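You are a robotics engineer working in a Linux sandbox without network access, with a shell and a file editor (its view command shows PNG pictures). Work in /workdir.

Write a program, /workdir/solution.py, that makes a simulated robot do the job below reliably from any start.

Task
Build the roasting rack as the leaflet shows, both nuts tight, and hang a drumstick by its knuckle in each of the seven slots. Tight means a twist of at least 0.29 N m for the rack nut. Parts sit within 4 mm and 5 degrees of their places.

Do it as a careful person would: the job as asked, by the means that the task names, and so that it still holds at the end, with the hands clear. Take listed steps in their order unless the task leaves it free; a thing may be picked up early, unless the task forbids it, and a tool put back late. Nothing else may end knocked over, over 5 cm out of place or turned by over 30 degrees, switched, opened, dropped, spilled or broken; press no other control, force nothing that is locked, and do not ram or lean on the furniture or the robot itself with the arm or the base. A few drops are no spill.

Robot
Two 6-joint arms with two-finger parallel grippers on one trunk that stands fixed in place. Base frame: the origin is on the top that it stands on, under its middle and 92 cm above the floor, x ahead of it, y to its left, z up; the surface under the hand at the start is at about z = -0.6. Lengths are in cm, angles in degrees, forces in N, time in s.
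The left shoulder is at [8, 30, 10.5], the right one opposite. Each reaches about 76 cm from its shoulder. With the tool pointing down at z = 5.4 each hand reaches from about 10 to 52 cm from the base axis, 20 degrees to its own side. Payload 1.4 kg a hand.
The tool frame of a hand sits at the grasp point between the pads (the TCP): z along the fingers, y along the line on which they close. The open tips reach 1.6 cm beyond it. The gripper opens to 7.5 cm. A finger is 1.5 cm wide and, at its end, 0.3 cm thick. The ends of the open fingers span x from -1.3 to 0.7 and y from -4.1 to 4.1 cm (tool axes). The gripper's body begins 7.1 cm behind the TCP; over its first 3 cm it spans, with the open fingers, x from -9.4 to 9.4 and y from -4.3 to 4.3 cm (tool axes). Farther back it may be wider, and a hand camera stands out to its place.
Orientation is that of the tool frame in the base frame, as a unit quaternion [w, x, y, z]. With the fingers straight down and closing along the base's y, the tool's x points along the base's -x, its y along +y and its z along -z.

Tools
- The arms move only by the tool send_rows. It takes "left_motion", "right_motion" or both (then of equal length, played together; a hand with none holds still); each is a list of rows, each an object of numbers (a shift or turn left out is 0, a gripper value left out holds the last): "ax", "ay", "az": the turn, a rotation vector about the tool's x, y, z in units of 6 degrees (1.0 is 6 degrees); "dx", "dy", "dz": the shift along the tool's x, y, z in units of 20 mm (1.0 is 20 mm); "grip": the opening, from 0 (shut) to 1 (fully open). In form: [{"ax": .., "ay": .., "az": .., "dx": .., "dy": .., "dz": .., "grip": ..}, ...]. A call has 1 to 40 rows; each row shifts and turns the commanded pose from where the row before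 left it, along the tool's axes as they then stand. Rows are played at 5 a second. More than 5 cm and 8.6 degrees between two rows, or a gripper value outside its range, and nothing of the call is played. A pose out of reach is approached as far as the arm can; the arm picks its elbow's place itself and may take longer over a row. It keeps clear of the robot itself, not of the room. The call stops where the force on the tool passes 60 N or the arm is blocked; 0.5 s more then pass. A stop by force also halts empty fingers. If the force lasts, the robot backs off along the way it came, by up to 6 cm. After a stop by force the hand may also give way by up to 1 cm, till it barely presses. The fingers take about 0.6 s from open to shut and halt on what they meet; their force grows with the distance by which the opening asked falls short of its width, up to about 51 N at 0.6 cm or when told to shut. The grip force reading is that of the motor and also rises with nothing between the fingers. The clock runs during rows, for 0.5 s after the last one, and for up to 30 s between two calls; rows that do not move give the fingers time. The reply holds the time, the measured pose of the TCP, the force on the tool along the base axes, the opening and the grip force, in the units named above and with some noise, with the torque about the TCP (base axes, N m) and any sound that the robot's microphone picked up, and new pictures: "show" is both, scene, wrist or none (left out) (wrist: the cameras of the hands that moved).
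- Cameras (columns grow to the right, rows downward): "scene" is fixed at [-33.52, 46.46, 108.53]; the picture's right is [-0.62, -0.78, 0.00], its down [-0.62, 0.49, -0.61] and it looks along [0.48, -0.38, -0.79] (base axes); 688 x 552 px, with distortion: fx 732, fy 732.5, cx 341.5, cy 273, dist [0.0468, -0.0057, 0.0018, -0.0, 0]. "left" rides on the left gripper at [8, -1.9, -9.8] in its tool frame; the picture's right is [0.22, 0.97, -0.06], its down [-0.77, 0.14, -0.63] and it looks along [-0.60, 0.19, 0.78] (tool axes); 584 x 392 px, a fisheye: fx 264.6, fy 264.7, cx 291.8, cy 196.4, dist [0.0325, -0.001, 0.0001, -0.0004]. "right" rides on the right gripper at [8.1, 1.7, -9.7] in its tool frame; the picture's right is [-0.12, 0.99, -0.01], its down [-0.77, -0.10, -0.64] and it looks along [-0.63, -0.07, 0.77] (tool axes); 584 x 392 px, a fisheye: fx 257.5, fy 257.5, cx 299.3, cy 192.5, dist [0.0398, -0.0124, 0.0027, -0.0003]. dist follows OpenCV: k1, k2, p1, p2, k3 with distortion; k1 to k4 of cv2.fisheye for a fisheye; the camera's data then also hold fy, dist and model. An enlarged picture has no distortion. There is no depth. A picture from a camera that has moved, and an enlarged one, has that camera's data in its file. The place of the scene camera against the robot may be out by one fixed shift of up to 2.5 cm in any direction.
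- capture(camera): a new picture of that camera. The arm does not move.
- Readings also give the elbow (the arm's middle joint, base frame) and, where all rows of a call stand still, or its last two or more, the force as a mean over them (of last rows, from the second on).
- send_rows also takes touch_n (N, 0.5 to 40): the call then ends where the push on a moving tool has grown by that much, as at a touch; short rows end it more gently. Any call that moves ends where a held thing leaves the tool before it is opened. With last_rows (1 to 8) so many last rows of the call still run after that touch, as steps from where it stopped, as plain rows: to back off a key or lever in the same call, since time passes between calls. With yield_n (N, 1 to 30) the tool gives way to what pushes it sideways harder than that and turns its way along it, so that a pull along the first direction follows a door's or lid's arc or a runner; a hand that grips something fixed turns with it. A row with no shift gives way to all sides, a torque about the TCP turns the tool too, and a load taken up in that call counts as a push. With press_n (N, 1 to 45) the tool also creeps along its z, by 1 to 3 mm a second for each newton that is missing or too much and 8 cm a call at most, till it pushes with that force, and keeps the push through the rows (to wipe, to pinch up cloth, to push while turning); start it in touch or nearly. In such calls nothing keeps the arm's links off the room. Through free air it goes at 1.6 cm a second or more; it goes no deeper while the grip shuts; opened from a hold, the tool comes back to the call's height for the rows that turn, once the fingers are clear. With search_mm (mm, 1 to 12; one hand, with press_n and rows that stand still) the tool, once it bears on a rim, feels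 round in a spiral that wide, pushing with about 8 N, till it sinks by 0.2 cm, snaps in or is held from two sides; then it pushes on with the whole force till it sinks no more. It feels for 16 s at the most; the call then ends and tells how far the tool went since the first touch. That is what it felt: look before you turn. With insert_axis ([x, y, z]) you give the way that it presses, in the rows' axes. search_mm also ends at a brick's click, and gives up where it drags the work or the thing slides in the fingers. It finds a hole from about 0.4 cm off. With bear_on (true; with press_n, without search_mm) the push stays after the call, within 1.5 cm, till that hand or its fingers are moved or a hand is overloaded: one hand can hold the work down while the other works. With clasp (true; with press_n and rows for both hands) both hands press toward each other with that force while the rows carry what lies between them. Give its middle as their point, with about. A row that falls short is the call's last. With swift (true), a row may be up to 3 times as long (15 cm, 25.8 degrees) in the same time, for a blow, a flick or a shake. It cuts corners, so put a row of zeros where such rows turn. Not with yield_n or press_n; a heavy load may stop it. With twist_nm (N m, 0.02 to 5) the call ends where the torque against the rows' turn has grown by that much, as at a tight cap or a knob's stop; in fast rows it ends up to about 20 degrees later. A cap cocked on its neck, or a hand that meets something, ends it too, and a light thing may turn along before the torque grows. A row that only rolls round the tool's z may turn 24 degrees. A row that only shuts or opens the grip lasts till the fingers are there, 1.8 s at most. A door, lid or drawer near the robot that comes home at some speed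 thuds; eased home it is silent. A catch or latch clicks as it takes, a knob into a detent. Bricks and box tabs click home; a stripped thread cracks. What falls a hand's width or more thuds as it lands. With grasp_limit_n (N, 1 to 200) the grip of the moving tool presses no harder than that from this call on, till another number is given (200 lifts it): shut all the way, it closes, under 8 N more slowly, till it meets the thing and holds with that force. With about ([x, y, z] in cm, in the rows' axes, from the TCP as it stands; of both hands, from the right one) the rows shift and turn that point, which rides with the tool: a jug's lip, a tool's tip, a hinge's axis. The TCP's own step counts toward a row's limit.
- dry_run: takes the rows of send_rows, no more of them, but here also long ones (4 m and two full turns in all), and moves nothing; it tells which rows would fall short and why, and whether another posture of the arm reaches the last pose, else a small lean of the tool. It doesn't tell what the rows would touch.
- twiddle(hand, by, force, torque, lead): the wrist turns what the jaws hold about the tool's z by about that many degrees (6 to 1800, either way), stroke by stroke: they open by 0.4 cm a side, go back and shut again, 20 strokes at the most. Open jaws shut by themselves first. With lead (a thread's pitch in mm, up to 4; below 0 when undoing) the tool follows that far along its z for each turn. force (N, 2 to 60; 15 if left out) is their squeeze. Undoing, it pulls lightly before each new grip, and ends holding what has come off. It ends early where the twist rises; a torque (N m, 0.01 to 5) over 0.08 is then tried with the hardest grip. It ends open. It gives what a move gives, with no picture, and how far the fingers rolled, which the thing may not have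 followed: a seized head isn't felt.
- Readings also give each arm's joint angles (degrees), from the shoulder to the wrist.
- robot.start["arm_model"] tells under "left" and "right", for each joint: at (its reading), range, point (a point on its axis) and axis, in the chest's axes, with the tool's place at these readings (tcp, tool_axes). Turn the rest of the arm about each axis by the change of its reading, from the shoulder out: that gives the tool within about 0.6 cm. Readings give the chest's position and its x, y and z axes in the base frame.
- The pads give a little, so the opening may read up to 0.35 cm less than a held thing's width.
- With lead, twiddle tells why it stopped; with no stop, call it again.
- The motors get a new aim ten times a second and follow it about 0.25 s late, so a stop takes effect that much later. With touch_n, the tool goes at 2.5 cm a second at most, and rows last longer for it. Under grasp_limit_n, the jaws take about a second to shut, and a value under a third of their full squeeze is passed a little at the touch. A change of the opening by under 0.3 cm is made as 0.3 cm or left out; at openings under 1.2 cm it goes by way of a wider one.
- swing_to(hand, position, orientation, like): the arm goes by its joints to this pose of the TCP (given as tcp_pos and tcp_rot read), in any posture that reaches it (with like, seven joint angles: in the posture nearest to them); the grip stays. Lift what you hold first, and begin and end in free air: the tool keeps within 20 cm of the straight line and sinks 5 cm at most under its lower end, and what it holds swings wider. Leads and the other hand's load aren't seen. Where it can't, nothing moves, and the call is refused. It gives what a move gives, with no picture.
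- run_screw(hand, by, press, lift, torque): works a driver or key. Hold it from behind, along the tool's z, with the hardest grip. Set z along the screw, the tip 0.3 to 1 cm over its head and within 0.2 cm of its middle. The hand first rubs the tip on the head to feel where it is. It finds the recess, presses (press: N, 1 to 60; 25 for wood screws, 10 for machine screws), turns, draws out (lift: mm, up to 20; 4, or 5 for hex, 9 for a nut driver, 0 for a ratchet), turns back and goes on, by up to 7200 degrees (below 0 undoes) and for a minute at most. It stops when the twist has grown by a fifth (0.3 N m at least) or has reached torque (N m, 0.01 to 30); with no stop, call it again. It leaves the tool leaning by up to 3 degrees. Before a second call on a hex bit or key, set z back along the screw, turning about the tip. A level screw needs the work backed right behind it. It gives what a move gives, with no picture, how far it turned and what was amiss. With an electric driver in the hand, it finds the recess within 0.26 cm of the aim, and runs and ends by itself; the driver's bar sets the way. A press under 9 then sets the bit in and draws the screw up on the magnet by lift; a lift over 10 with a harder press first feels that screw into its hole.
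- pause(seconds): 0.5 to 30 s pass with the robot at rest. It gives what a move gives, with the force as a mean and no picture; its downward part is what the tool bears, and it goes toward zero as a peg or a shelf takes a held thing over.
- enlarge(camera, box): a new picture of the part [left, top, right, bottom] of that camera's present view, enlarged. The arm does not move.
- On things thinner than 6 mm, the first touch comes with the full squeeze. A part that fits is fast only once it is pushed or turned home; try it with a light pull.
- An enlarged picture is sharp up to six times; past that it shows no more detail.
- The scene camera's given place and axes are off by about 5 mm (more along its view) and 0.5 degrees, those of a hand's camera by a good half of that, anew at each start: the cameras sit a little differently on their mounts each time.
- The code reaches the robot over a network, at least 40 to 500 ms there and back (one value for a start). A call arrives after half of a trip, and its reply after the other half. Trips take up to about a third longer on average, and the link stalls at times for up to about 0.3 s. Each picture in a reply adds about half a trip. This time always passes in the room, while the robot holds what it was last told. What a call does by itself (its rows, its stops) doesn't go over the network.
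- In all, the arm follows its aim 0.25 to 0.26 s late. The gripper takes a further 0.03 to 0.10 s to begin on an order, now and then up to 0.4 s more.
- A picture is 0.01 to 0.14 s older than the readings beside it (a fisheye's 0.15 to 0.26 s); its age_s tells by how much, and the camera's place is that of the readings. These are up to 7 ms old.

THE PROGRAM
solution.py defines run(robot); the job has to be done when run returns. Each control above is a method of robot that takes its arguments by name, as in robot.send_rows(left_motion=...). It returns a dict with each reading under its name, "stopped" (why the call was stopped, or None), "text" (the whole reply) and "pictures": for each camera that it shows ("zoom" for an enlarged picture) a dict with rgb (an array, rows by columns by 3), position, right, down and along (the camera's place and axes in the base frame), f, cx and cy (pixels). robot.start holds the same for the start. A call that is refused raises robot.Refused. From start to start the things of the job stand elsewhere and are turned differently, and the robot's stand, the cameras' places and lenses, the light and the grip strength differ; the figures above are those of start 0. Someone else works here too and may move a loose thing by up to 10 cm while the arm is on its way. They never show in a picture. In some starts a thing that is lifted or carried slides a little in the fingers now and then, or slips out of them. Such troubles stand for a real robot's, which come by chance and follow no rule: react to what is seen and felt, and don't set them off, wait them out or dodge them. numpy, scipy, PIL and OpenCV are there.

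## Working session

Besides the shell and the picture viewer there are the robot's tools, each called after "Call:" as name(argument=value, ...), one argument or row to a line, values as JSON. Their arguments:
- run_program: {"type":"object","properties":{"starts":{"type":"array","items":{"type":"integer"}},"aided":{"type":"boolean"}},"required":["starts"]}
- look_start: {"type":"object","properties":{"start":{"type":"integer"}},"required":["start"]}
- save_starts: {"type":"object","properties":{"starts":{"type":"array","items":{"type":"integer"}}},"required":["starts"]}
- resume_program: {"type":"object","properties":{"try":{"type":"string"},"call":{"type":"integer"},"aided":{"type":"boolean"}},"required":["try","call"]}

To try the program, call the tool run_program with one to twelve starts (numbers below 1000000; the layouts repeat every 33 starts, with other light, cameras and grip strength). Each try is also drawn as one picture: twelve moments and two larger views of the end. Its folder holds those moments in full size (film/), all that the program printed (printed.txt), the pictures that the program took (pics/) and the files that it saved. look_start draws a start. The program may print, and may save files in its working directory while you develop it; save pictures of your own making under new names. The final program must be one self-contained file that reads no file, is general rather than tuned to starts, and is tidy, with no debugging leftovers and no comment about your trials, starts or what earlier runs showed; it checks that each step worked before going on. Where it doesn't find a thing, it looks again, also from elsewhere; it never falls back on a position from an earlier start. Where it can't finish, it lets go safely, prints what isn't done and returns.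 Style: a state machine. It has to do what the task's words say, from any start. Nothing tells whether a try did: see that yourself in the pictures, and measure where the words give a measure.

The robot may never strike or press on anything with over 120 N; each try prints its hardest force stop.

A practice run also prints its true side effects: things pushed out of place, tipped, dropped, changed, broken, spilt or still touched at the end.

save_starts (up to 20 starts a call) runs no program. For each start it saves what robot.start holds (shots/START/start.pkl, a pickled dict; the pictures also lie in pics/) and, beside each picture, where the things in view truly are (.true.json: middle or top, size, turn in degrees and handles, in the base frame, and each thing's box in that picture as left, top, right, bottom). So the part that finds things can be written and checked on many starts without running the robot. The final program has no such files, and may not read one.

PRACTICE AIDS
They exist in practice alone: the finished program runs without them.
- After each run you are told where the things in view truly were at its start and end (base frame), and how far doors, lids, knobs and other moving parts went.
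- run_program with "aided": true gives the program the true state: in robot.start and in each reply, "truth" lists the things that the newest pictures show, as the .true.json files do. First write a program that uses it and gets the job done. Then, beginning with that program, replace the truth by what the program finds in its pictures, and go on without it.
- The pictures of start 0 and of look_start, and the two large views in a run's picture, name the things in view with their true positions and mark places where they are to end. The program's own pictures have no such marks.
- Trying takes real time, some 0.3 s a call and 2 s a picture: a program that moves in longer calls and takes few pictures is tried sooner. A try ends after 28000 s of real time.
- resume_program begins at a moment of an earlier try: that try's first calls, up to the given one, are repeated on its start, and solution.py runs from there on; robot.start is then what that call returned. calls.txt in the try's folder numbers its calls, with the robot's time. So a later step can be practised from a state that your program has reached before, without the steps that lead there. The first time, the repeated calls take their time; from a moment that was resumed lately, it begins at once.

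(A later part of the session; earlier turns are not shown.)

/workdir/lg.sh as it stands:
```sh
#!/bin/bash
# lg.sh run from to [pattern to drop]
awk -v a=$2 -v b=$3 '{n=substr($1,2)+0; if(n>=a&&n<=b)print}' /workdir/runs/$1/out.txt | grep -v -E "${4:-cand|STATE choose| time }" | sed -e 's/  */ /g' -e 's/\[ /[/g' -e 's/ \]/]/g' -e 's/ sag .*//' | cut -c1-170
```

Call:
run_program(
  starts=[66,74,75,78,81,82,83,89,91,98],
)

```text
start 66: the program ran to its end; ended at 770 s after 325 calls; force stops 0; side effects: roast nut was turned back after it was tightened; picture: runs/031_start66/film.png
truly, at the start (base frame, cm): drip tray middle [19.9, 4.0, 0.8], turned -86.0 degrees; rack post middle [35.7, 14.2, 7.4], turned 99.0 degrees; rack post middle [40.1, -5.6, 7.4], turned 109.0 degrees; slotted rail middle [44.0, 5.9, 1.4], turned 98.0 degrees; chicken drumstick middle [19.0, 28.9, 1.7], turned -3.0 degrees; chicken drumstick middle [26.0, 29.9, 1.7], turned -157.0 degrees; chicken drumstick middle [33.1, 27.6, 1.7], turned -6.0 degrees; chicken drumstick middle [18.7, -21.8, 1.8], turned -28.0 degrees; chicken drumstick middle [27.4, -24.1, 1.8], turned 166.0 degrees; chicken drumstick middle [34.1, -22.9, 1.8], turned -168.0 degrees; chicken drumstick middle [42.5, -24.4, 1.8], turned -156.0 degrees; rack nut middle [35.1, 6.3, 1.0], turned -66.0 degrees; rack nut middle [36.4, 0.5, 1.0], turned 43.0 degrees; long chicken board middle [31.5, -22.6, -0.2], turned -93.0 degrees; short chicken board middle [26.0, 28.3, -0.3], turned -86.0 degrees; front left burner knob middle [26.5, -43.4, 0.1], turned to 0.0 degrees (shut 0.0, open 180.0)
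truly, at the end (base frame, cm): drip tray middle [20.1, -4.7, 0.8], turned -112.0 degrees; rack post middle [24.6, 6.2, 7.1], turned -22.0 degrees; rack post middle [30.6, 0.3, 2.0], turned -36.0 degrees; slotted rail middle [44.5, -1.0, 3.0], turned 148.0 degrees; chicken drumstick middle [18.4, 30.5, 1.7], turned 4.0 degrees; chicken drumstick middle [25.2, 32.3, 1.7], turned -150.0 degrees; chicken drumstick middle [32.5, 31.0, 1.7], turned 1.0 degrees; chicken drumstick middle [11.6, -36.4, 1.0], turned -178.0 degrees; chicken drumstick middle [30.5, -26.1, 1.8], turned 53.0 degrees; chicken drumstick middle [23.7, -17.8, 1.3], turned 143.0 degrees; chicken drumstick middle [43.3, -31.6, 1.8], turned -170.0 degrees; rack nut middle [35.4, 6.2, 2.2], turned -41.0 degrees; rack nut middle [43.3, 3.4, 1.0], turned 58.0 degrees; kettle lid middle [39.6, 53.9, 20.8], turned to -0.0 degrees (shut 0.0, open 82.0); kettle switch middle [30.3, 48.0, 3.2], turned to 0.0 degrees (shut 0.0, open 14.0); front left burner knob middle [26.5, -43.4, 0.1], turned to 0.1 degrees (shut 0.0, open 180.0)
truly, parts that move: front left burner knob turns from 0 (shut) to 180 (open) degrees: 0 at the start, 0 to 0.1 on the way, 0.1 at the end; kettle lid turns from 0 (shut) to 82 (open) degrees: -0 at the start, -0 to -0 on the way, -0 at the end; kettle switch turns from 0 (shut) to 14 (open) degrees: 0 at the start, 0 to 0 on the way, 0 at the end; back left burner knob turns from 0 (shut) to 180 (open) degrees: 0 at the start, 0 to 0 on the way, 0 at the end; top left unit drawer slides from 0 (shut) to 475 (open) mm: 0 at the start, 0 to 0 on the way, 0 at the end
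fit_nut: the rail is not where it was
Not done: 1 of 1 rail(s), 7 of 7 drumstick(s), 2 of 2 nut(s)

start 74: the program ran to its end; ended at 2005 s after 1221 calls; force stops 0; side effects: none; picture: runs/031_start74/film.png
truly, at the start (base frame, cm): drip tray middle [22.3, -6.9, 0.5], turned -99.0 degrees; rack post middle [35.4, -0.6, 7.3], turned 85.0 degrees; rack post middle [35.7, -21.8, 7.3], turned 93.0 degrees; slotted rail middle [43.3, -10.4, 1.2], turned -93.0 degrees; chicken drumstick middle [18.8, 17.7, 1.5], turned 173.0 degrees; chicken drumstick middle [26.3, 16.8, 1.5], turned 173.0 degrees; chicken drumstick middle [33.8, 15.9, 1.5], turned 173.0 degrees; chicken drumstick middle [16.4, -33.8, 1.5], turned -10.0 degrees; chicken drumstick middle [23.2, -35.0, 1.5], turned -10.0 degrees; chicken drumstick middle [29.9, -36.3, 1.5], turned -10.0 degrees; chicken drumstick middle [36.6, -37.5, 1.5], turned -10.0 degrees; rack nut middle [34.4, -4.8, 0.7], turned 19.0 degrees; rack nut middle [36.4, -17.3, 0.7], turned -148.0 degrees; kettle switch middle [36.4, 35.2, 2.8], turned to 0.0 degrees (shut 0.0, open 14.0); kettle middle [46.2, 36.6, 10.4], turned -96.0 degrees; long chicken board middle [27.6, -35.0, -0.6], turned -104.0 degrees
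truly, at the end (base frame, cm): drip tray middle [22.9, -7.4, 0.5], turned -103.0 degrees; rack post middle [20.2, -19.1, 6.9], turned -15.0 degrees; slotted rail middle [22.6, -7.4, 13.0], turned -103.0 degrees; chicken drumstick middle [21.5, -4.2, 8.6], turned 53.0 degrees; chicken drumstick middle [25.5, -2.1, 8.6], turned -110.0 degrees; chicken drumstick middle [22.9, 1.4, 8.6], turned 48.0 degrees; chicken drumstick middle [23.2, -13.3, 8.6], turned 97.0 degrees; chicken drumstick middle [20.1, -9.7, 8.6], turned 110.0 degrees; chicken drumstick middle [19.0, -15.4, 8.6], turned 92.0 degrees; chicken drumstick middle [24.6, -7.7, 8.6], turned 107.0 degrees; rack nut middle [20.1, -19.1, 14.0], turned -119.0 degrees; rack nut middle [25.4, 4.4, 14.0], turned 138.0 degrees; kettle lid middle [46.5, 39.4, 20.5], turned to -0.0 degrees (shut 0.0, open 82.0); kettle switch middle [36.4, 35.2, 2.8], turned to 0.0 degrees (shut 0.0, open 14.0); long chicken board middle [27.6, -35.0, -0.6], turned -104.0 degrees; kettle middle [46.2, 36.6, 10.4], turned -96.0 degrees
truly, parts that move: kettle switch turns from 0 (shut) to 14 (open) degrees: 0 at the start, 0 to 0 on the way, 0 at the end; kettle lid turns from 0 (shut) to 82 (open) degrees: -0 at the start, -0 to -0 on the way, -0 at the end; front left burner knob turns from 0 (shut) to 180 (open) degrees: 0 at the start, 0 to 0 on the way, 0 at the end
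fit_nut: the fingers have missed the nut
fit_nut: the nut is not where it was
hang_drumstick: stopped in row 6 (left hand): the held thing left the tool; the commanded pose is now the measured one
Done: the rack is built and loaded.

start 75: the program ran to its end; ended at 1696 s after 1112 calls; force stops 0; side effects: none; picture: runs/031_start75/film.png
truly, at the start (base frame, cm): drip tray middle [18.1, -15.1, 0.6], turned -77.0 degrees; rack post middle [30.8, 0.4, 7.8], turned 101.0 degrees; rack post middle [34.6, -21.5, 7.8], turned 94.0 degrees; slotted rail middle [41.0, -9.6, 1.3], turned -87.0 degrees; chicken drumstick middle [10.5, 9.6, 1.6], turned -173.0 degrees; chicken drumstick middle [17.4, 10.4, 1.6], turned -173.0 degrees; chicken drumstick middle [24.3, 11.3, 1.6], turned -173.0 degrees; chicken drumstick middle [20.7, -40.0, 1.6], turned 9.0 degrees; chicken drumstick middle [27.9, -38.8, 1.6], turned 9.0 degrees; chicken drumstick middle [35.1, -37.6, 1.6], turned 9.0 degrees; chicken drumstick middle [42.3, -36.4, 1.6], turned 9.0 degrees; rack nut middle [32.4, -7.0, 0.8], turned 89.0 degrees; rack nut middle [34.0, -14.1, 0.8], turned -125.0 degrees; kettle middle [31.4, 34.4, 10.4], turned -82.0 degrees; kettle lid middle [31.1, 37.2, 20.5], turned to -0.0 degrees (shut 0.0, open 82.0); kettle base middle [31.1, 37.5, 0.2], turned -81.0 degrees
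truly, at the end (base frame, cm): drip tray middle [18.1, -15.2, 0.6], turned -77.0 degrees; rack post middle [15.3, -2.8, 7.4], turned 101.0 degrees; slotted rail middle [18.1, -15.2, 13.8], turned -77.0 degrees; chicken drumstick middle [14.0, -6.8, 9.1], turned 138.0 degrees; chicken drumstick middle [18.6, -8.9, 9.1], turned 118.0 degrees; chicken drumstick middle [21.2, -20.7, 9.1], turned 116.0 degrees; chicken drumstick middle [18.3, -24.5, 9.1], turned 88.0 degrees; chicken drumstick middle [17.0, -18.7, 9.1], turned 93.0 degrees; chicken drumstick middle [20.0, -14.8, 9.1], turned 118.0 degrees; chicken drumstick middle [15.6, -12.6, 9.1], turned 128.0 degrees; rack nut middle [15.2, -2.8, 14.9], turned 101.0 degrees; rack nut middle [21.0, -27.5, 14.9], turned -86.0 degrees; kettle lid middle [31.1, 37.2, 20.5], turned to -0.0 degrees (shut 0.0, open 82.0); kettle middle [31.4, 34.4, 10.4], turned -82.0 degrees; kettle switch middle [22.2, 30.7, 2.9], turned to 0.0 degrees (shut 0.0, open 14.0); kettle base middle [31.1, 37.5, 0.2], turned -81.0 degrees
truly, parts that move: kettle lid turns from 0 (shut) to 82 (open) degrees: -0 at the start, -0 to -0 on the way, -0 at the end; kettle switch turns from 0 (shut) to 14 (open) degrees: 0 at the start, 0 to 0 on the way, 0 at the end; front left burner knob turns from 0 (shut) to 180 (open) degrees: 0 at the start, 0 to 0 on the way, 0 at the end
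hang_drumstick: stopped in row 5 (right hand): the held thing left the tool; the commanded pose is now the measured one
hang_drumstick: the drumstick is not in the fingers as it should be
hang_drumstick: the drumstick is not where it was
hang_drumstick: the drumstick has moved
hang_drumstick: stopped in row 6 (right hand): the held thing left the tool; the commanded pose is now the measured one
Done: the rack is built and loaded.

start 78: the program ran to its end; ended at 1476 s after 824 calls; force stops 0; side effects: none; picture: runs/031_start78/film.png
truly, at the start (base frame, cm): drip tray middle [19.1, 0.7, 1.2], turned -104.0 degrees; rack post middle [38.1, 9.8, 7.7], turned 75.0 degrees; rack post middle [32.6, -11.3, 7.7], turned 75.0 degrees; slotted rail middle [42.4, -3.0, 1.9], turned 75.0 degrees; chicken drumstick middle [21.9, 24.4, 2.2], turned -16.0 degrees; chicken drumstick middle [29.8, 24.5, 2.2], turned 5.0 degrees; chicken drumstick middle [35.7, 22.3, 2.2], turned -5.0 degrees; chicken drumstick middle [18.1, -26.1, 2.1], turned -3.0 degrees; chicken drumstick middle [25.5, -26.5, 2.1], turned -3.0 degrees; chicken drumstick middle [32.9, -26.9, 2.1], turned -3.0 degrees; chicken drumstick middle [40.2, -27.3, 2.1], turned -3.0 degrees; rack nut middle [38.1, 2.8, 1.4], turned -15.0 degrees; rack nut middle [33.7, -6.0, 1.4], turned -171.0 degrees; long chicken board middle [30.7, -28.1, 0.2], turned -108.0 degrees; short chicken board middle [27.9, 24.1, 0.2], turned -95.0 degrees; kettle switch middle [38.1, 41.9, 3.6], turned to 0.0 degrees (shut 0.0, open 14.0)
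truly, at the end (base frame, cm): drip tray middle [19.1, 0.7, 1.2], turned -104.0 degrees; rack post middle [21.9, 11.9, 7.3], turned -18.0 degrees; slotted rail middle [19.1, 0.8, 13.2], turned -104.0 degrees; chicken drumstick middle [22.5, 5.7, 8.9], turned 89.0 degrees; chicken drumstick middle [19.6, 9.2, 8.9], turned 67.0 degrees; chicken drumstick middle [17.9, 3.9, 8.9], turned 77.0 degrees; chicken drumstick middle [20.6, 0.5, 8.9], turned 106.0 degrees; chicken drumstick middle [15.2, -6.7, 8.9], turned 157.0 degrees; chicken drumstick middle [16.6, -1.4, 8.9], turned 151.0 degrees; chicken drumstick middle [19.6, -5.0, 8.9], turned 91.0 degrees; rack nut middle [16.3, -10.5, 14.1], turned 35.0 degrees; rack nut middle [21.9, 11.9, 14.1], turned 113.0 degrees; kettle lid middle [48.3, 46.1, 21.3], turned to -0.0 degrees (shut 0.0, open 82.0); kettle switch middle [38.1, 41.9, 3.6], turned to 0.0 degrees (shut 0.0, open 14.0); front left burner knob middle [18.1, -47.3, 0.6], turned to 0.0 degrees (shut 0.0, open 180.0); short chicken board middle [27.9, 24.1, 0.2], turned -95.0 degrees
truly, parts that move: kettle switch turns from 0 (shut) to 14 (open) degrees: 0 at the start, 0 to 0 on the way, 0 at the end; kettle lid turns from 0 (shut) to 82 (open) degrees: -0 at the start, -0 to -0 on the way, -0 at the end; front left burner knob turns from 0 (shut) to 180 (open) degrees: 0 at the start, 0 to 0 on the way, 0 at the end; back left burner knob turns from 0 (shut) to 180 (open) degrees: 0 at the start, 0 to 0 on the way, 0 at the end
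Done: the rack is built and loaded.

start 81: the program ran to its end; ended at 1936 s after 1160 calls; force stops 0; side effects: none; picture: runs/031_start81/film.png
truly, at the start (base frame, cm): drip tray middle [21.3, -17.6, 1.1], turned -95.0 degrees; rack post middle [35.6, -6.9, 8.3], turned 85.0 degrees; rack post middle [33.5, -31.1, 8.3], turned 85.0 degrees; slotted rail middle [42.2, -19.8, 1.8], turned 90.0 degrees; chicken drumstick middle [20.9, 7.3, 2.1], turned 175.0 degrees; chicken drumstick middle [28.1, 6.6, 2.1], turned 175.0 degrees; chicken drumstick middle [35.3, 5.9, 2.1], turned 175.0 degrees; chicken drumstick middle [15.2, -42.4, 2.0], turned -6.0 degrees; chicken drumstick middle [22.4, -43.2, 2.0], turned -6.0 degrees; chicken drumstick middle [29.7, -43.9, 2.0], turned -6.0 degrees; chicken drumstick middle [36.9, -44.6, 2.0], turned -6.0 degrees; rack nut middle [34.1, -14.2, 1.2], turned -122.0 degrees; rack nut middle [32.7, -18.7, 1.2], turned 170.0 degrees; rack parts board middle [39.3, -19.4, 1.0], turned -95.0 degrees; kettle switch middle [35.3, 25.1, 3.3], turned to 0.0 degrees (shut 0.0, open 14.0); kettle middle [45.1, 26.5, 10.9], turned -96.0 degrees
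truly, at the end (base frame, cm): drip tray middle [21.8, -18.8, 1.1], turned -97.0 degrees; rack post middle [23.4, -6.2, 7.8], turned 171.0 degrees; slotted rail middle [21.7, -18.8, 14.3], turned -97.0 degrees; chicken drumstick middle [24.6, -13.0, 9.6], turned 98.0 degrees; chicken drumstick middle [21.0, -9.4, 9.6], turned -142.0 degrees; chicken drumstick middle [23.5, -19.0, 9.6], turned 98.0 degrees; chicken drumstick middle [22.9, -25.1, 9.6], turned 98.0 degrees; chicken drumstick middle [19.1, -21.5, 9.6], turned 98.0 degrees; chicken drumstick middle [19.9, -15.4, 9.6], turned 142.0 degrees; chicken drumstick middle [18.6, -27.6, 9.6], turned 8.0 degrees; rack nut middle [20.1, -31.4, 15.4], turned 122.0 degrees; rack nut middle [23.4, -6.1, 15.4], turned 172.0 degrees; kettle lid middle [45.5, 29.3, 21.0], turned to -0.0 degrees (shut 0.0, open 82.0); kettle switch middle [35.3, 25.1, 3.3], turned to 0.0 degrees (shut 0.0, open 14.0); kettle middle [45.1, 26.5, 10.9], turned -96.0 degrees; long chicken board middle [24.9, -46.4, -0.1], turned -102.0 degrees
truly, parts that move: kettle switch turns from 0 (shut) to 14 (open) degrees: 0 at the start, 0 to 0 on the way, 0 at the end; kettle lid turns from 0 (shut) to 82 (open) degrees: -0 at the start, -0 to -0 on the way, -0 at the end; front left burner knob turns from 0 (shut) to 180 (open) degrees: 0 at the start, 0 to 0 on the way, 0 at the end
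hang_drumstick: stopped in row 7 (right hand): the held thing left the tool; the commanded pose is now the measured one
Done: the rack is built and loaded.

start 82: the program ran to its end; ended at 1486 s after 920 calls; force stops 0; side effects: none; picture: runs/031_start82/film.png
truly, at the start (base frame, cm): drip tray middle [20.5, -17.1, 1.3], turned -94.0 degrees; rack post middle [34.3, -5.5, 8.6], turned 85.0 degrees; rack post middle [32.1, -30.3, 8.6], turned 85.0 degrees; slotted rail middle [41.3, -18.4, 2.0], turned -103.0 degrees; chicken drumstick middle [22.5, 8.3, 2.3], turned 176.0 degrees; chicken drumstick middle [29.5, 7.9, 2.3], turned 176.0 degrees; chicken drumstick middle [36.6, 7.4, 2.3], turned 176.0 degrees; chicken drumstick middle [18.0, -44.4, 2.2], turned -2.0 degrees; chicken drumstick middle [24.9, -44.6, 2.2], turned -2.0 degrees; chicken drumstick middle [31.7, -44.8, 2.2], turned -2.0 degrees; chicken drumstick middle [38.6, -44.9, 2.2], turned -2.0 degrees; rack nut middle [33.8, -14.2, 1.4], turned 7.0 degrees; rack nut middle [32.4, -19.3, 1.4], turned 51.0 degrees; rack parts board middle [38.0, -18.3, 1.2], turned -95.0 degrees; long chicken board middle [31.0, -45.9, 0.0], turned -87.0 degrees; kettle switch middle [34.5, 26.5, 3.5], turned to 0.0 degrees (shut 0.0, open 14.0)
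truly, at the end (base frame, cm): drip tray middle [20.5, -17.1, 1.3], turned -94.0 degrees; rack post middle [19.6, -30.1, 8.2], turned 84.0 degrees; rack post middle [21.3, -4.2, 8.2], turned 175.0 degrees; slotted rail middle [20.3, -17.2, 14.9], turned -94.0 degrees; chicken drumstick middle [18.6, -13.9, 10.0], turned 118.0 degrees; chicken drumstick middle [22.1, -23.5, 10.1], turned 88.0 degrees; chicken drumstick middle [22.5, -17.3, 10.1], turned 72.0 degrees; chicken drumstick middle [18.9, -7.6, 10.0], turned 130.0 degrees; chicken drumstick middle [18.3, -20.1, 10.0], turned 130.0 degrees; chicken drumstick middle [17.7, -26.4, 10.0], turned 85.0 degrees; chicken drumstick middle [22.8, -11.0, 10.1], turned 126.0 degrees; rack nut middle [21.2, -4.2, 15.9], turned -119.0 degrees; rack nut middle [19.5, -30.1, 15.9], turned 73.0 degrees; kettle lid middle [44.5, 31.1, 21.1], turned to -0.0 degrees (shut 0.0, open 82.0); kettle switch middle [34.5, 26.5, 3.5], turned to 0.0 degrees (shut 0.0, open 14.0); kettle middle [44.3, 28.3, 11.0], turned -93.0 degrees
truly, parts that move: kettle switch turns from 0 (shut) to 14 (open) degrees: 0 at the start, 0 to 0 on the way, 0 at the end; kettle lid turns from 0 (shut) to 82 (open) degrees: -0 at the start, -0 to -0 on the way, -0 at the end; top left unit drawer slides from 0 (shut) to 475 (open) mm: 0 at the start, 0 to 0 on the way, 0 at the end; front left burner knob turns from 0 (shut) to 180 (open) degrees: 0 at the start, 0 to 0 on the way, 0 at the end
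Done: the rack is built and loaded.

start 83: the program ran to its end; ended at 3403 s after 1579 calls; force stops 0; side effects: none; picture: runs/031_start83/film.png
truly, at the start (base frame, cm): drip tray middle [19.8, -14.3, 0.6], turned -79.0 degrees; rack post middle [33.3, -1.9, 7.1], turned 93.0 degrees; rack post middle [34.4, -24.0, 7.1], turned 93.0 degrees; slotted rail middle [41.1, -12.8, 1.2], turned 92.0 degrees; chicken drumstick middle [15.7, 8.1, 1.5], turned 4.0 degrees; chicken drumstick middle [22.1, 10.1, 1.5], turned 11.0 degrees; chicken drumstick middle [30.0, 13.1, 1.5], turned -174.0 degrees; chicken drumstick middle [21.5, -42.5, 1.5], turned -175.0 degrees; chicken drumstick middle [32.3, -41.8, 1.5], turned -151.0 degrees; chicken drumstick middle [37.5, -39.2, 1.5], turned 36.0 degrees; chicken drumstick middle [47.3, -38.7, 1.5], turned 1.0 degrees; rack nut middle [35.2, -6.3, 0.7], turned 158.0 degrees; rack nut middle [35.6, -17.5, 0.7], turned 39.0 degrees; kettle middle [31.9, 35.2, 10.5], turned -77.0 degrees; kettle lid middle [31.4, 37.9, 20.6], turned to -0.0 degrees (shut 0.0, open 82.0); long chicken board middle [34.4, -41.0, -0.5], turned -87.0 degrees
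truly, at the end (base frame, cm): drip tray middle [20.0, -14.3, 0.6], turned -81.0 degrees; rack post middle [18.3, -2.9, 6.7], turned 99.0 degrees; rack post middle [22.1, -25.7, 6.7], turned 99.0 degrees; slotted rail middle [20.3, -14.3, 12.7], turned -81.0 degrees; chicken drumstick middle [21.3, -8.5, 8.3], turned 69.0 degrees; chicken drumstick middle [19.2, -17.3, 8.4], turned -80.0 degrees; chicken drumstick middle [17.2, -6.3, 8.4], turned 26.0 degrees; chicken drumstick middle [24.2, -19.4, 8.2], turned 86.0 degrees; chicken drumstick middle [21.8, -14.1, 8.3], turned 85.0 degrees; chicken drumstick middle [18.0, -25.3, 1.4], turned 139.0 degrees; chicken drumstick middle [18.1, -11.9, 8.4], turned 84.0 degrees; rack nut middle [22.3, -25.7, 13.6], turned -103.0 degrees; rack nut middle [18.5, -2.8, 13.6], turned 30.0 degrees; kettle lid middle [31.4, 37.9, 20.6], turned to -0.0 degrees (shut 0.0, open 82.0); kettle middle [31.9, 35.2, 10.5], turned -77.0 degrees; kettle switch middle [23.0, 30.8, 2.9], turned to 0.0 degrees (shut 0.0, open 14.0)
truly, parts that move: kettle lid turns from 0 (shut) to 82 (open) degrees: -0 at the start, -0 to -0 on the way, -0 at the end; kettle switch turns from 0 (shut) to 14 (open) degrees: 0 at the start, 0 to 0 on the way, 0 at the end; front left burner knob turns from 0 (shut) to 180 (open) degrees: 0 at the start, 0 to 0 on the way, 0 at the end; back left burner knob turns from 0 (shut) to 180 (open) degrees: 0 at the start, 0 to 0 on the way, 0 at the end
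hang_drumstick: the drumstick is not where it was
hang_drumstick: the right arm fell short
hang_drumstick: the right arm fell short
hang_drumstick: the drumstick does not go into its slot
hang_drumstick: no hand can move the drumstick
hang_drumstick: no hand can move the drumstick
hang_drumstick: no hand can move the drumstick
hang_drumstick: no hand can move the drumstick
hang_drumstick: no hand can move the drumstick
Not done: 1 of 7 drumstick(s)

start 89: the program ran to its end; ended at 1398 s after 910 calls; force stops 0; side effects: none; picture: runs/031_start89/film.png
truly, at the start (base frame, cm): drip tray middle [20.7, -2.2, 1.3], turned -82.0 degrees; rack post middle [35.7, 14.7, 8.6], turned 10.0 degrees; rack post middle [37.1, -9.7, 8.6], turned 106.0 degrees; slotted rail middle [44.9, 0.5, 2.0], turned 89.0 degrees; chicken drumstick middle [18.3, 23.3, 2.2], turned -170.0 degrees; chicken drumstick middle [25.8, 24.6, 2.2], turned -170.0 degrees; chicken drumstick middle [33.4, 26.0, 2.2], turned -170.0 degrees; chicken drumstick middle [23.7, -26.4, 2.3], turned 8.0 degrees; chicken drumstick middle [30.6, -25.5, 2.3], turned 8.0 degrees; chicken drumstick middle [37.5, -24.5, 2.3], turned 8.0 degrees; chicken drumstick middle [44.4, -23.6, 2.3], turned 8.0 degrees; rack nut middle [35.9, 2.1, 1.5], turned -34.0 degrees; rack nut middle [38.1, -4.8, 1.5], turned 113.0 degrees; long chicken board middle [33.1, -26.7, 0.1], turned -82.0 degrees; short chicken board middle [25.8, 24.7, 0.1], turned -80.0 degrees; kettle middle [36.3, 47.5, 11.1], turned -82.0 degrees
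truly, at the end (base frame, cm): drip tray middle [20.7, -2.2, 1.3], turned -82.0 degrees; rack post middle [18.9, 10.7, 8.2], turned -85.0 degrees; rack post middle [22.5, -15.1, 8.2], turned 95.0 degrees; slotted rail middle [20.6, -2.1, 14.8], turned -82.0 degrees; chicken drumstick middle [22.0, 4.3, 10.0], turned -117.0 degrees; chicken drumstick middle [18.3, 0.7, 10.0], turned 23.0 degrees; chicken drumstick middle [17.3, 6.9, 10.0], turned -127.0 degrees; chicken drumstick middle [19.2, -5.5, 10.0], turned 113.0 degrees; chicken drumstick middle [20.1, -11.7, 10.0], turned 142.0 degrees; chicken drumstick middle [23.7, -8.1, 10.0], turned 128.0 degrees; chicken drumstick middle [22.7, -1.8, 10.0], turned 148.0 degrees; rack nut middle [22.5, -15.1, 15.9], turned 135.0 degrees; rack nut middle [18.9, 10.7, 15.9], turned -131.0 degrees; kettle lid middle [35.9, 50.3, 21.2], turned to -0.0 degrees (shut 0.0, open 82.0); kettle middle [36.3, 47.5, 11.1], turned -82.0 degrees; kettle switch middle [27.0, 43.8, 3.5], turned to 0.0 degrees (shut 0.0, open 14.0)
truly, parts that move: kettle lid turns from 0 (shut) to 82 (open) degrees: -0 at the start, -0 to -0 on the way, -0 at the end; front left burner knob turns from 0 (shut) to 180 (open) degrees: 0 at the start, 0 to 0 on the way, 0 at the end; back left burner knob turns from 0 (shut) to 180 (open) degrees: 0 at the start, 0 to 0 on the way, 0 at the end; kettle switch turns from 0 (shut) to 14 (open) degrees: 0 at the start, 0 to 0 on the way, 0 at the end; top left unit drawer slides from 0 (shut) to 475 (open) mm: 0 at the start, 0 to 0 on the way, 0 at the end
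hang_drumstick: stopped in row 7 (left hand): the held thing left the tool; the commanded pose is now the measured one
Done: the rack is built and loaded.

start 91: the program ran to its end; ended at 1529 s after 950 calls; force stops 0; side effects: none; picture: runs/031_start91/film.png
truly, at the start (base frame, cm): drip tray middle [19.5, -4.8, 1.0], turned -98.0 degrees; rack post middle [37.3, 6.3, 7.5], turned -179.0 degrees; rack post middle [37.0, -15.7, 7.5], turned 89.0 degrees; slotted rail middle [44.9, -5.2, 1.6], turned -95.0 degrees; chicken drumstick middle [19.3, 20.2, 1.9], turned 173.0 degrees; chicken drumstick middle [27.0, 19.3, 1.9], turned 173.0 degrees; chicken drumstick middle [34.7, 18.4, 1.9], turned 173.0 degrees; chicken drumstick middle [17.2, -27.2, 2.0], turned 156.0 degrees; chicken drumstick middle [23.4, -29.5, 2.0], turned -38.0 degrees; chicken drumstick middle [30.1, -31.6, 2.0], turned 169.0 degrees; chicken drumstick middle [38.5, -29.8, 2.0], turned -177.0 degrees; rack nut middle [36.5, 3.0, 1.1], turned 162.0 degrees; rack nut middle [37.5, -10.7, 1.1], turned 115.0 degrees; long chicken board middle [27.7, -30.0, 0.0], turned -96.0 degrees; short chicken board middle [27.0, 19.4, -0.1], turned -97.0 degrees; kettle switch middle [35.5, 38.8, 3.3], turned to 0.0 degrees (shut 0.0, open 14.0)
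truly, at the end (base frame, cm): drip tray middle [19.5, -4.9, 1.0], turned -99.0 degrees; rack post middle [21.2, 6.5, 7.1], turned 80.0 degrees; rack post middle [17.7, -16.3, 7.1], turned 169.0 degrees; slotted rail middle [19.3, -4.9, 13.0], turned -99.0 degrees; chicken drumstick middle [18.0, -1.9, 8.7], turned 28.0 degrees; chicken drumstick middle [19.0, 3.6, 8.7], turned 67.0 degrees; chicken drumstick middle [22.0, 0.3, 8.7], turned 67.0 degrees; chicken drumstick middle [20.9, -5.2, 8.7], turned -89.0 degrees; chicken drumstick middle [20.1, -10.6, 8.7], turned 146.0 degrees; chicken drumstick middle [16.2, -12.9, 8.7], turned 96.0 degrees; chicken drumstick middle [16.9, -7.4, 8.7], turned 96.0 degrees; rack nut middle [21.1, 6.5, 13.9], turned -49.0 degrees; rack nut middle [17.6, -16.3, 13.9], turned 0.0 degrees; kettle lid middle [45.5, 43.5, 21.0], turned to -0.0 degrees (shut 0.0, open 82.0); kettle switch middle [35.5, 38.8, 3.3], turned to 0.0 degrees (shut 0.0, open 14.0); front left burner knob middle [19.3, -51.1, 0.3], turned to 0.0 degrees (shut 0.0, open 180.0)
truly, parts that move: kettle switch turns from 0 (shut) to 14 (open) degrees: 0 at the start, 0 to 0 on the way, 0 at the end; kettle lid turns from 0 (shut) to 82 (open) degrees: -0 at the start, -0 to -0 on the way, -0 at the end; front left burner knob turns from 0 (shut) to 180 (open) degrees: 0 at the start, 0 to 0 on the way, 0 at the end; back left burner knob turns from 0 (shut) to 180 (open) degrees: 0 at the start, 0 to 0 on the way, 0 at the end
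Done: the rack is built and loaded.

start 98: the program ran to its end; ended at 984 s after 568 calls; force stops 0; side effects: roast tray is still touched; picture: runs/031_start98/film.png
truly, at the start (base frame, cm): drip tray middle [21.5, -32.5, 1.0], turned -97.0 degrees; rack post middle [34.6, -22.6, 8.1], turned 92.0 degrees; rack post middle [35.4, -46.6, 8.1], turned 92.0 degrees; slotted rail middle [43.2, -34.7, 1.7], turned -101.0 degrees; chicken drumstick middle [22.2, -6.5, 2.0], turned -3.0 degrees; chicken drumstick middle [28.3, -6.8, 2.0], turned -4.0 degrees; chicken drumstick middle [35.8, -5.6, 2.0], turned -33.0 degrees; chicken drumstick middle [17.8, -58.8, 1.9], turned 2.0 degrees; chicken drumstick middle [25.1, -58.5, 1.9], turned 2.0 degrees; chicken drumstick middle [32.3, -58.2, 1.9], turned 2.0 degrees; chicken drumstick middle [39.6, -58.0, 1.9], turned 2.0 degrees; rack nut middle [34.9, -29.7, 1.2], turned -180.0 degrees; rack nut middle [34.6, -33.8, 1.2], turned 43.0 degrees; rack parts board middle [39.7, -34.4, 0.9], turned -88.0 degrees; kettle lid middle [45.8, 16.9, 20.9], turned to -0.0 degrees (shut 0.0, open 82.0); kettle middle [45.3, 14.1, 10.8], turned -99.0 degrees
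truly, at the end (base frame, cm): drip tray middle [22.9, -20.8, 14.7], turned -94.0 degrees; rack post middle [24.2, -14.6, 7.6], turned -7.0 degrees; rack post middle [43.5, -46.3, 2.5], turned 90.0 degrees; slotted rail middle [43.2, -34.7, 1.7], turned -101.0 degrees; chicken drumstick middle [22.2, -6.5, 2.0], turned -3.0 degrees; chicken drumstick middle [28.3, -6.8, 2.0], turned -4.0 degrees; chicken drumstick middle [35.8, -5.6, 2.0], turned -33.0 degrees; chicken drumstick middle [18.6, -58.8, 1.9], turned 7.0 degrees; chicken drumstick middle [27.8, -56.3, 1.9], turned 22.0 degrees; chicken drumstick middle [33.2, -58.2, 1.9], turned 2.0 degrees; chicken drumstick middle [40.5, -58.0, 1.9], turned 2.0 degrees; rack nut middle [34.9, -29.7, 1.2], turned -180.0 degrees; rack nut middle [34.5, -33.8, 1.2], turned 43.0 degrees; short chicken board middle [28.3, -6.8, -0.1], turned -94.0 degrees; kettle lid middle [45.8, 16.9, 20.9], turned to -0.0 degrees (shut 0.0, open 82.0); rack parts board middle [39.7, -34.4, 0.9], turned -88.0 degrees
truly, parts that move: kettle lid turns from 0 (shut) to 82 (open) degrees: -0 at the start, -0 to -0 on the way, -0 at the end; kettle switch turns from 0 (shut) to 14 (open) degrees: 0 at the start, 0 to 0 on the way, 0 at the end; front left burner knob turns from 0 (shut) to 180 (open) degrees: 0 at the start, 0 to 0 on the way, 0 at the end
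stand_post: the post does not go in
stand_post: the post does not go in
stand_post: the post is not where it was
stand_post: the post has moved
stand_post: the post does not go in
stand_post: the post is not where it was
stand_post: the fingers have missed the post
stand_post: no hand can move the post
stand_post: the fingers have missed the post
stand_post: the post is not in the fingers as it should be
CUT
```

```bash
cd /workdir; ./lg.sh 031_start66 150 330 'cand|STATE choose| time |fast' | cut -c1-140 | head -60
```

```text
[153] miss [-0.03 -0.03 -0.11] [-1.3 1.7 -1.1]
[154] open -0.04 51.10
[157] fit16 rail [20.11 4.05 6.03] d [0.01 0.01 0.07] [-0.18 1.4 0.08] sup 0.99 0.74 119 -
[161] STATE lay_rail
[161] fetch rail [19.97 3.93 2.24] right 0.82 z [0.42 0.49 -0.77]
[166] fit17 rail [19.83 3.91 2.08] d [-0.14 -0.01 -0.16] [0.07 0. -1.1] sup 0.84 0.44 179 -
[168] fit18 rail [19.81 3.91 2.11] d [-0.03 -0.01 0.03] [0.09 -0.03 0.3] sup 0.95 0.53 145 -
[172] miss [-0.08 0.04 -0.04] [-0.2 0.3 2.3]
[173] open -0.04 51.10
[177] fit19 rail [19.86 3.7 17.19] d [-0.06 -0.01 -0.02] [-0.09 -0.1 0.17] sup 0.84 0.48 252 LL
[177] fit20 frame [19.88 3.83 -0.01] d [-0.09 -0.1 -0.01] [0. 0. -0.13] sup 0.69 0.36 385 LL
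[184] fit21 frame [19.89 3.85 -0.01] d [0.01 0.02 0.] [0. 0. -0.13] sup 0.73 0.36 333 LL
[184] above [-0.05 -0.01 0.28 -0.09 -0.01 0.22]
[186] below [-0.05 -0.2 -0.52 -0.1 -0.21 -0.83] [0.2 -1.5 -1.6]
[187] pushed [0.03 0.01 -1.13 -0.02 0.01 -1.15] [-0.1 3. 1.3]
[188] home [0.15 -0.15 -0.01 0.04 -0.16 -0.01] [0. 0.4 2.3]
[193] fit22 rail [19.94 3.83 13.78] d [0.05 -0.01 -0.05] [-0.21 0.44 -0.44] sup 0.72 0.40 179 L
[193] rail [0.02 0.05 14.14] [-0.45 -0.18 -0.44]
[193] STATE fit_nut
[193] fetch nut [35.16 6.03 0.83] right 2.28 z [-0.03 0.26 -0.97]
[197] fit23 nut [35.16 5.97 0.86] d [0.01 -0.06 0.02] [-0. -0. 0.] sup 0.98 0.55 41 L
[202] miss [0.03 0.02 0.09] [-0.9 0.1 -0.5]
[203] open -0.11 23.20
[204] stroke -130 -310 0.26 [0.34 0. -0.94 -7.86 0. 1.74]
[210] fit24 nut [20.78 -7.99 16.89] d [0.01 0.02 -0.06] [-0.04 0.56 0.] sup 0.82 0.49 88 LLLL
[210] fit25 rail [19.96 3.88 13.81] d [0.07 0.04 -0.01] [-0.08 -0.27 0.02] sup 0.70 0.37 370 LLLL
[210] fit26 stud [20.75 -7.98 0.33] d [-0.07 -0.08 -0.05] [0. -0. 0.] sup 0.86 0.51 84 LL
[210] fit27 stud [20.77 -8.01 0.33] d [0.02 -0.02 -0.] [0. 0. 0.] sup 0.81 0.46 42 L
[215] above [-0.1 -0.04 0.5]
[218] above [-0.02 -0.07 0.41]
[220] below [-0.04 -0.02 -0.43] [-0.8 -0.5 2.]
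[221] pushed [-0.09 -0.16 -0.39] [0.5 0.5 2.9]
[222] circled [0.06 0.05 -0.45] [-1. -1.5 2.7]
[223] pushed [-0.08 -0.14 -0.42] [1.1 1.5 4.9]
[224] circled [0.06 0.1 -0.43] [3.1 0.1 4.1]
[225] pushed [-0.09 -0.15 -0.41] [1.1 0.9 5.]
[226] circled [0.12 0.08 -0.42] [1. -0.3 3.2]
[227] pushed [-0.07 -0.12 -0.43] [0.3 0.7 4.7]
[228] circled [0.1 0.16 -0.43] [2.5 1.3 4.3]
[229] pushed [-0.1 -0.08 -0.41] [1. 0.8 3.6]
[236] fit28 nut [20.8 -8.44 17.19] d [-0.01 0.03 -0.05] [-0.03 0.55 0.] sup 0.88 0.51 88 LLLL
[236] fit29 rail [20.13 4.01 13.97] d [0.24 0.11 0.01] [0.75 -0.04 0.32] sup 0.20 0.11 358 LLLL
[236] TROUBLE fit_nut the rail is not where it was
[236] STATE recover
[237] STATE check
[251] fit30 rail [20.1 4.39 13.81] d [0.14 0.5 0.01] [-0.76 -0.23 -0.36] sup 0.19 0.12 1059 LLLLLLLL
[251] fit31 rail [36.78 -31.29 13.81] d [-0.02 -0.29 0.] [-0.04 -0. -0.5] sup 0.34 0.20 317 LLLLLLLL
[251] STATE search
[261] STATE search
[273] STATE search
[283] STATE search
[294] STATE search
[305] STATE search
[317] STATE search
[317] STATE finish
```

```bash
cd /workdir && cat > ins.py <<'E'
# ins.py glob state : depth sequences of insertions
import glob,re,sys
for d in sorted(sum([glob.glob('runs/'+p) for p in sys.argv[2:]],[])):
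    st=None; seq=[]; out=[]
    for l in open(d+'/out.txt'):
        w=l.split()
        if len(w)<3: continue
        if w[1]=='STATE':
            if seq: out.append(' '.join(seq))
            seq=[]; st=w[2]
        if st==sys.argv[1] and w[1] in('below','pushed','circled','home'):
            v=[[float(x) for x in m.split()] for m in re.findall(r'\[([^\]]*)\]',l)[1:]]
            seq.append('%s%.0f'%(w[1][0],100*v[0][2])+('/%.0f'%v[1][2] if w[1]!='circled' else ''))
    if seq: out.append(' '.join(seq))
    print(d[-2:],' | '.join(o[:150] for o in out)[:400])
E
python ins.py fit_nut '026*' '030*' '031*'
```

```text
33 b-48/2 p-64/1
41 b-50/2 p-48/2 | b-41/1 p-42/4 c-42 p-41/4 c-41 p-41/5 c-42 p-43/3 c-42 p-41/5 b-38/-2 p-46/5
42 b-48/1 p-50/3 | b-44/-0 p-50/4
45 b-57/-1 p-60/3 | b-43/2 p-58/3
48 b-57/0 p-56/1 | b17/4 c18 c20 c18 c17 b15/2 c16 c16 c15 c16 b-53/0 p-51/3
49 
56 b-50/1 p-69/1 | b-57/-1 p-72/0
57 b-47/1 p-64/1 | b-69/-2 p-67/3
58 b-55/-2 p-54/3 | b-58/-2 p-58/3
65 b-50/0 p-63/2 | b-36/0 p-63/2
44 b-50/-0 p-64/1 | b-37/1 p-59/3
46 b-37/-0 p-51/2 | b-47/1 p-56/3
50 
51 b-49/3 p-49/2 | b5/2 c10 c-35 c-67 p-68/1
52 b-59/-1 p-67/2 | b-32/1 c-59 p-56/1
53 
55 b-64/0 p-62/1 | b-45/-1 p-60/0
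59 b-43/0 p-57/2 | b-62/4 p-63/6
60 b-49/-1 p-58/2 | b-56/0 p-64/1
62 b-58/-0 p-61/3 | b-49/-0 p-65/1
63 b-56/2 p-55/4 | b-44/-1 p-61/3
64 b-53/2 p-50/2 | b-44/2 p-43/4 c-46 p-44/4 c-43 p-44/3 c-42 p-43/3 c-44 p-43/3 b-23/0 c-42 p-46/3
66 b-43/2 p-39/3 c-45 p-42/5 c-43 p-41/5 c-42 p-43/5 c-43 p-41/4
74 b-48/3 p-48/4 | b-46/1 p-43/2 c-44 p-44/4 c-46 p-46/3
75 b4/6 c3 c4 c2 c0 b-51/2 p-50/4 | b-53/-1 p-54/3
78 b-41/0 p-61/2 | b-43/1 p-59/0
81 b-61/-1 p-61/1 | b-34/1 c-54 p-56/2
82 b-63/-1 p-71/3 | b-38/-0 p-58/3
83 b-62/1 p-65/1 | b-1/3 c-1 c-1 c-60 p-60/3
89 b-43/-0 p-67/2 | b-45/-1 p-70/-0
91 b-45/4 p-46/3 | b4/5 c-45 p-45/3
98 
```

```bash
cd /workdir && python ins.py stand_post '031*' '030*'; ./lg.sh 031_start98 60 190 'cand|STATE choose| time |adopt' | cut -c1-130 | head -64
```

```text
44 b-45/1 c-75 p-111/0 h-14/11 | b-52/-0 p-118/1 h3/8
46 b-46/0 c-105 p-112/0 h-10/10 | b-22/3 c-21 c-21 c-21 c-21 b-22/3 c-20 c-22 c-22 c-21 b-19/5 c-20 c-21 c-21 c-22 b-22/5 c-22 c-22 c-21 c-79 p-94/0 h-26/9
50 
51 b-26/1 c-79 p-120/1 h-19/8 | b-67/1 p-114/1 h-10/7
52 b-17/2 c-14 c-15 c-12 c-15 b-13/4 c-11 c-12 c-12 c-12 b-18/1 c-15 c-16 c-16 c-14 b-15/3 c-14 c-12 c-13 c-65 p-94/1 h-15/8 | b-33/5 c-33 c-83 p-106/-0 h-30/10
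53 
55 b-22/3 c-21 c-22 c-21 c-95 p-114/1 h-23/10 | b-16/4 c-17 c-16 c-17 c-19 b-18/6 c-18 c-17 c-19 c-19 b-56/1 p-97/0 h-22/7
59 b-59/1 p-104/1 h-7/10 | b-47/0 c-121 p-107/0 h-7/9
60 b-67/1 p-108/0 h-9/11 | b-44/1 c-70 p-97/-0 h-16/8
62 b-38/1 c-75 p-103/-0 h-13/11 | b-16/4 c-14 c-116 p-126/1 h-13/9
63 b-60/1 p-111/0 h-12/12 | b-45/0 c-100 p-106/-0 h-6/9
64 b-44/0 c-75 p-103/1 h-14/11 | b-46/-0 c-89 p-118/0 h-21/9
66 b-54/1 p-104/-0 h-11/11 | b-10/5 c-10 c-11 c-10 c-9 b-73/-1 p-111/0 h-11/11
74 b-58/1 p-113/1 h-20/12 | b-42/0 c-66 p-107/1 h-27/7
75 b-36/1 c-95 p-110/1 h-7/8 | b-62/0 p-92/1 h-12/9
78 b-19/2 c-104 p-100/0 h-10/10 | b-34/2 c-88 p-102/0 h-18/10
81 b-44/-1 c-92 p-99/1 h-19/8 | b-37/0 c-79 p-149/0 h17/5
82 b-55/0 p-123/1 h-12/8 | b-19/-0 c-34 c-70 p-105/-1 h-27/1
83 b-50/-1 p-97/-0 h-5/9 | b-67/1 p-110/0 h-14/10
89 b-74/0 p-101/0 h-15/10 | b-47/-1 c-71 p-98/2 h-11/9
91 b-66/0 p-117/1 h-12/10 | b-52/1 p-103/1 h-9/10
98 b-26/6 c-26 c-26 c-27 c-27 b-53/0 p-102/1 h-26/8 | b-33/6 c-34 c-34 c-32 c-32 b-37/5 c-38 c-38 c-38 c-38 b-36/4 c-36 c-35 c-35 c-36 b-36/4 c-36 c-36 c-36 c-35 | b-36/4 c-37 c-37 c-38 c-39 b-38/5 c-38 c-38 c-37 c-38 b-47/4 c-47 c-47 c-47 c-47 b-30/3 c-31 c-31 c-30 c-31 | b-32/5 c-34 c-33 c-34 c-36 b-38/6 c-35 c-38 c-37 c-36 b-40/4 c-39 c-39 c-39 c-40 b-31/5 c-33 c-31 c-34 c-35
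[65] STATE search
[74] STATE search
[83] STATE search
[94] STATE search
[101] STATE stand_post
[101] fetch post [35.93 -22.2 0.59] right 0.97 z [0.34 0.01 -0.94]
[106] fit1 standing post [35.99 -22.22 0.61] d [0.06 -0.02 0.02] [0.01 0. -0.31] sup 0.66 0.40 96 L
[111] miss [-0.06 0.03 -0.06] [2.4 -0.4 0.6]
[112] open -0.08 60.20
[119] fit2 post [21.28 -45.2 5.76] d [-0.03 -0.04 0.] [0.79 -0.28 -0.2] sup 0.78 0.45 183 LLLL
[119] fit3 tray [22.98 -32.18 -0.] d [0.04 0.19 -0.] [0. 0. -0.08] sup 1.00 0.67 76 LLLL
[126] fit4 tray [22.94 -32.27 -0.] d [-0.04 -0.09 -0.] [-0. 0. 0.03] sup 1.00 0.65 31 --
[126] above [0.03 -0.06 0.44]
[128] below [-0.14 0.13 -0.26] [-0.1 0.7 5.8]
[129] circled [-0.12 0.14 -0.26] [0.8 1.2 4.7]
[130] circled [-0.12 0.11 -0.26] [1.5 -0.9 4.8]
[131] circled [-0.11 0.1 -0.27] [0.5 -0.2 5.3]
[132] circled [-0.23 0.12 -0.27] [2. -1. 5.4]
[139] fit5 post [21.49 -44.83 5.83] d [-0.03 -0.02 0.01] [0.48 -0.22 -0.14] sup 0.79 0.46 185 LLLL
[139] fit6 tray [22.98 -32.21 -0.] d [0.04 0.06 -0.] [0. 0. 0.] sup 1.00 0.68 83 LLLL
[145] fit7 tray [22.97 -32.22 -0.] d [0. -0.02 -0.] [-0. 0. 0.06] sup 1.00 0.65 29 --
[145] above [0.02 -0.13 0.44]
[149] fit8 tray [23. -32.2 -0.] d [0.04 0.02 0.] [-0. -0. 0.04] sup 0.93 0.62 29 --
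[149] above [-0.04 0.02 0.34]
[151] below [0.1 -0.04 -0.53] [1. 0.2 0.4]
[152] pushed [0.09 -0.11 -1.02] [0.4 -1.6 0.8]
[153] home [0.12 -0.09 -0.26] [-0.3 -2.2 7.7]
[158] fit9 standing post [21.63 -44.95 0.28] d [-0.01 -0.09 -0.14] [-0.27 -0.22 0.19] sup 0.88 0.50 96 -
[158] STATE stand_post
[158] fetch post [37. -46.28 0.55] right 0.97 z [0.34 0.01 -0.94]
[162] fit10 standing post [37.31 -46.25 0.54] d [0.31 0.05 -0.01] [-0.06 0.01 2.22] sup 0.83 0.40 96 L
[167] miss [-0.16 0. -0.12] [-0.3 0.1 0.6]
[168] open -0.08 60.10
[175] fit11 post [23.91 -19.61 5.71] d [0.05 -0.03 -0.02] [0.09 0.8 -0.03] sup 0.84 0.60 185 LLLL
[175] fit12 tray [22.94 -32.33 -0.] d [-0. -0.13 -0.] [0. -0. -0.27] sup 0.75 0.52 119 LLLL
[182] fit13 tray [22.92 -32.33 -0.] d [-0.07 0. -0.] [0. -0. 0.24] sup 0.80 0.52 40 LL
[182] above [0.05 -0.1 0.31]
[185] fit14 tray [22.89 -32.34 -0.] d [-0.04 -0.01 -0.] [0. 0. 0.07] sup 0.80 0.55 41 LL
[185] above [0.12 -0.05 0.37]
```

```bash
cd /workdir && ./lg.sh 031_start98 186 250 'cand|STATE choose| time |adopt|circled' | cut -c1-110 | head -24; python jq.py 031_start98 186 196;  python - <<'E'
import cv2,numpy as np
ims=[cv2.imread(f'runs/031_start98/fit{n:03d}.jpg') for n in (11,12,14)]
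ims=[ims[0][:,:584],ims[0][:,-584:],ims[1][:,:584],ims[1][:,-584:],ims[2][:,:584],ims[2][:,-584:]]
cv2.imwrite('/tmp/m.png',cv2.resize(np.vstack([np.hstack(ims[::2]),np.hstack(ims[1::2])]),None,fx=.8,fy=.8,interpolation=cv2.INTER_AREA))
E
```

```text
[191] fit15 tray [22.93 -32.33 -0.] d [0.05 0.01 -0.] [0. -0. -0.06] sup 0.82 0.53 39 LL
[191] above [-0.1 0.01 0.46]
[193] below [-0.13 -0.01 -0.33] [0.8 0. 5.8]
[204] fit16 post [24.21 -19.48 5.74] d [0.06 -0.03 -0.02] [-0.12 0.87 0.02] sup 0.86 0.57 186 LLLL
[204] fit17 tray [22.9 -32.33 -0.] d [-0.02 -0.01 -0.] [0. -0. -0.05] sup 0.81 0.56 120 LLLL
[211] fit18 tray [22.91 -32.32 -0.] d [0.01 0.01 0.] [-0. -0. -0.01] sup 0.81 0.54 37 LL
[211] above [-0.01 0.14 0.38]
[214] fit19 tray [22.93 -32.33 -0.] d [0. -0. -0.] [0. -0. 0.05] sup 0.82 0.53 38 LL
[214] above [-0.06 -0. 0.35]
[216] below [-0.19 -0.11 -0.37] [-0.8 0.8 4.8]
[227] fit20 post [24.31 -19.86 5.71] d [0.06 -0.03 -0.02] [-0.14 0.77 0.01] sup 0.86 0.60 184 LLLL
[227] fit21 tray [22.9 -32.31 -0.01] d [-0.02 0.01 -0.] [0. -0. -0.05] sup 0.86 0.55 128 LLLL
[234] fit22 tray [22.93 -32.33 -0.01] d [0.02 -0.01 -0.] [0. -0. 0.04] sup 0.79 0.52 43 LL
[234] above [-0.01 -0.07 0.35]
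[236] below [-0.11 -0.12 -0.36] [-0.3 -0.1 4.3]
[247] fit23 post [24.33 -19.58 5.91] d [0.06 -0.02 -0.02] [-0.13 0.83 -0.] sup 0.87 0.59 185 LLLL
[247] fit24 tray [22.92 -32.33 -0.01] d [0. -0. -0.] [0. -0. -0.07] sup 0.82 0.55 125 LLLL
186 r 1 q 31.5 -21.3 117.6 70.5 -11.5 -35.2 | c-q 0.4 -0.1 -0.1 -0.1 0.1 -0.3 | p 23.0 -20.5 14.0 | F 0 -1 -2 tz 0.01 op 1.15  
187 r 1 q 31.6 -21.2 117.5 70.8 -11.6 -35.1 | c-q 0.3 -0.1 0.2 -0.5 0.3 -0.2 | p 23.0 -20.6 14.0 | F 1 -1 -1 tz 0.04 op 1.15  
188 r 1 q 31.5 -21.5 117.6 70.5 -11.3 -35.1 | c-q 0.3 -0.2 0.4 -0.8 0.1 -0.3 | p 22.9 -20.5 14.0 | F 2 -0 0 tz 0.01 op 1.15  
189 r 1 q 31.7 -21.3 117.5 70.6 -11.6 -35.3 | c-q 0.2 0.4 -0.1 -0.5 -0.2 -0.2 | p 23.0 -20.5 14.0 | F 1 -1 -2 tz 0.02 op 1.15  
192 r 4 q 31.5 -21.2 119.2 69.0 -11.5 -35.3 | c-q 0.3 0.3 0.5 -0.8 -0.2 -0.2 | p 23.1 -20.5 13.3 | F -1 1 0 tz -0.03 op 1.15  
193 r 4 q 31.8 -21.1 119.2 69.1 -11.6 -35.2 | c-q 0.0 0.7 1.3 0.2 0.4 -0.2 | p 23.0 -20.5 13.2 | F 1 0 6 tz 0.01 op 1.15  
194 r 12 q 31.9 -20.6 118.8 69.4 -11.9 -35.6 | c-q 0.0 0.2 1.6 0.2 0.3 -0.1 | p 23.0 -20.5 13.2 | F 1 -0 6 tz 0.01 op 1.15  
195 r 12 q 31.6 -20.6 118.8 69.4 -11.5 -35.2 | c-q 0.4 0.2 1.6 0.2 -0.1 -0.5 | p 23.0 -20.5 13.2 | F 0 -1 4 tz -0.01 op 1.15  
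196 r 12 q 31.4 -20.6 118.8 69.4 -11.3 -35.1 | c-q 0.6 0.1 1.7 0.2 -0.3 -0.6 | p 23.1 -20.5 13.2 | F 2 1 5 tz 0.04 op 1.15  
```

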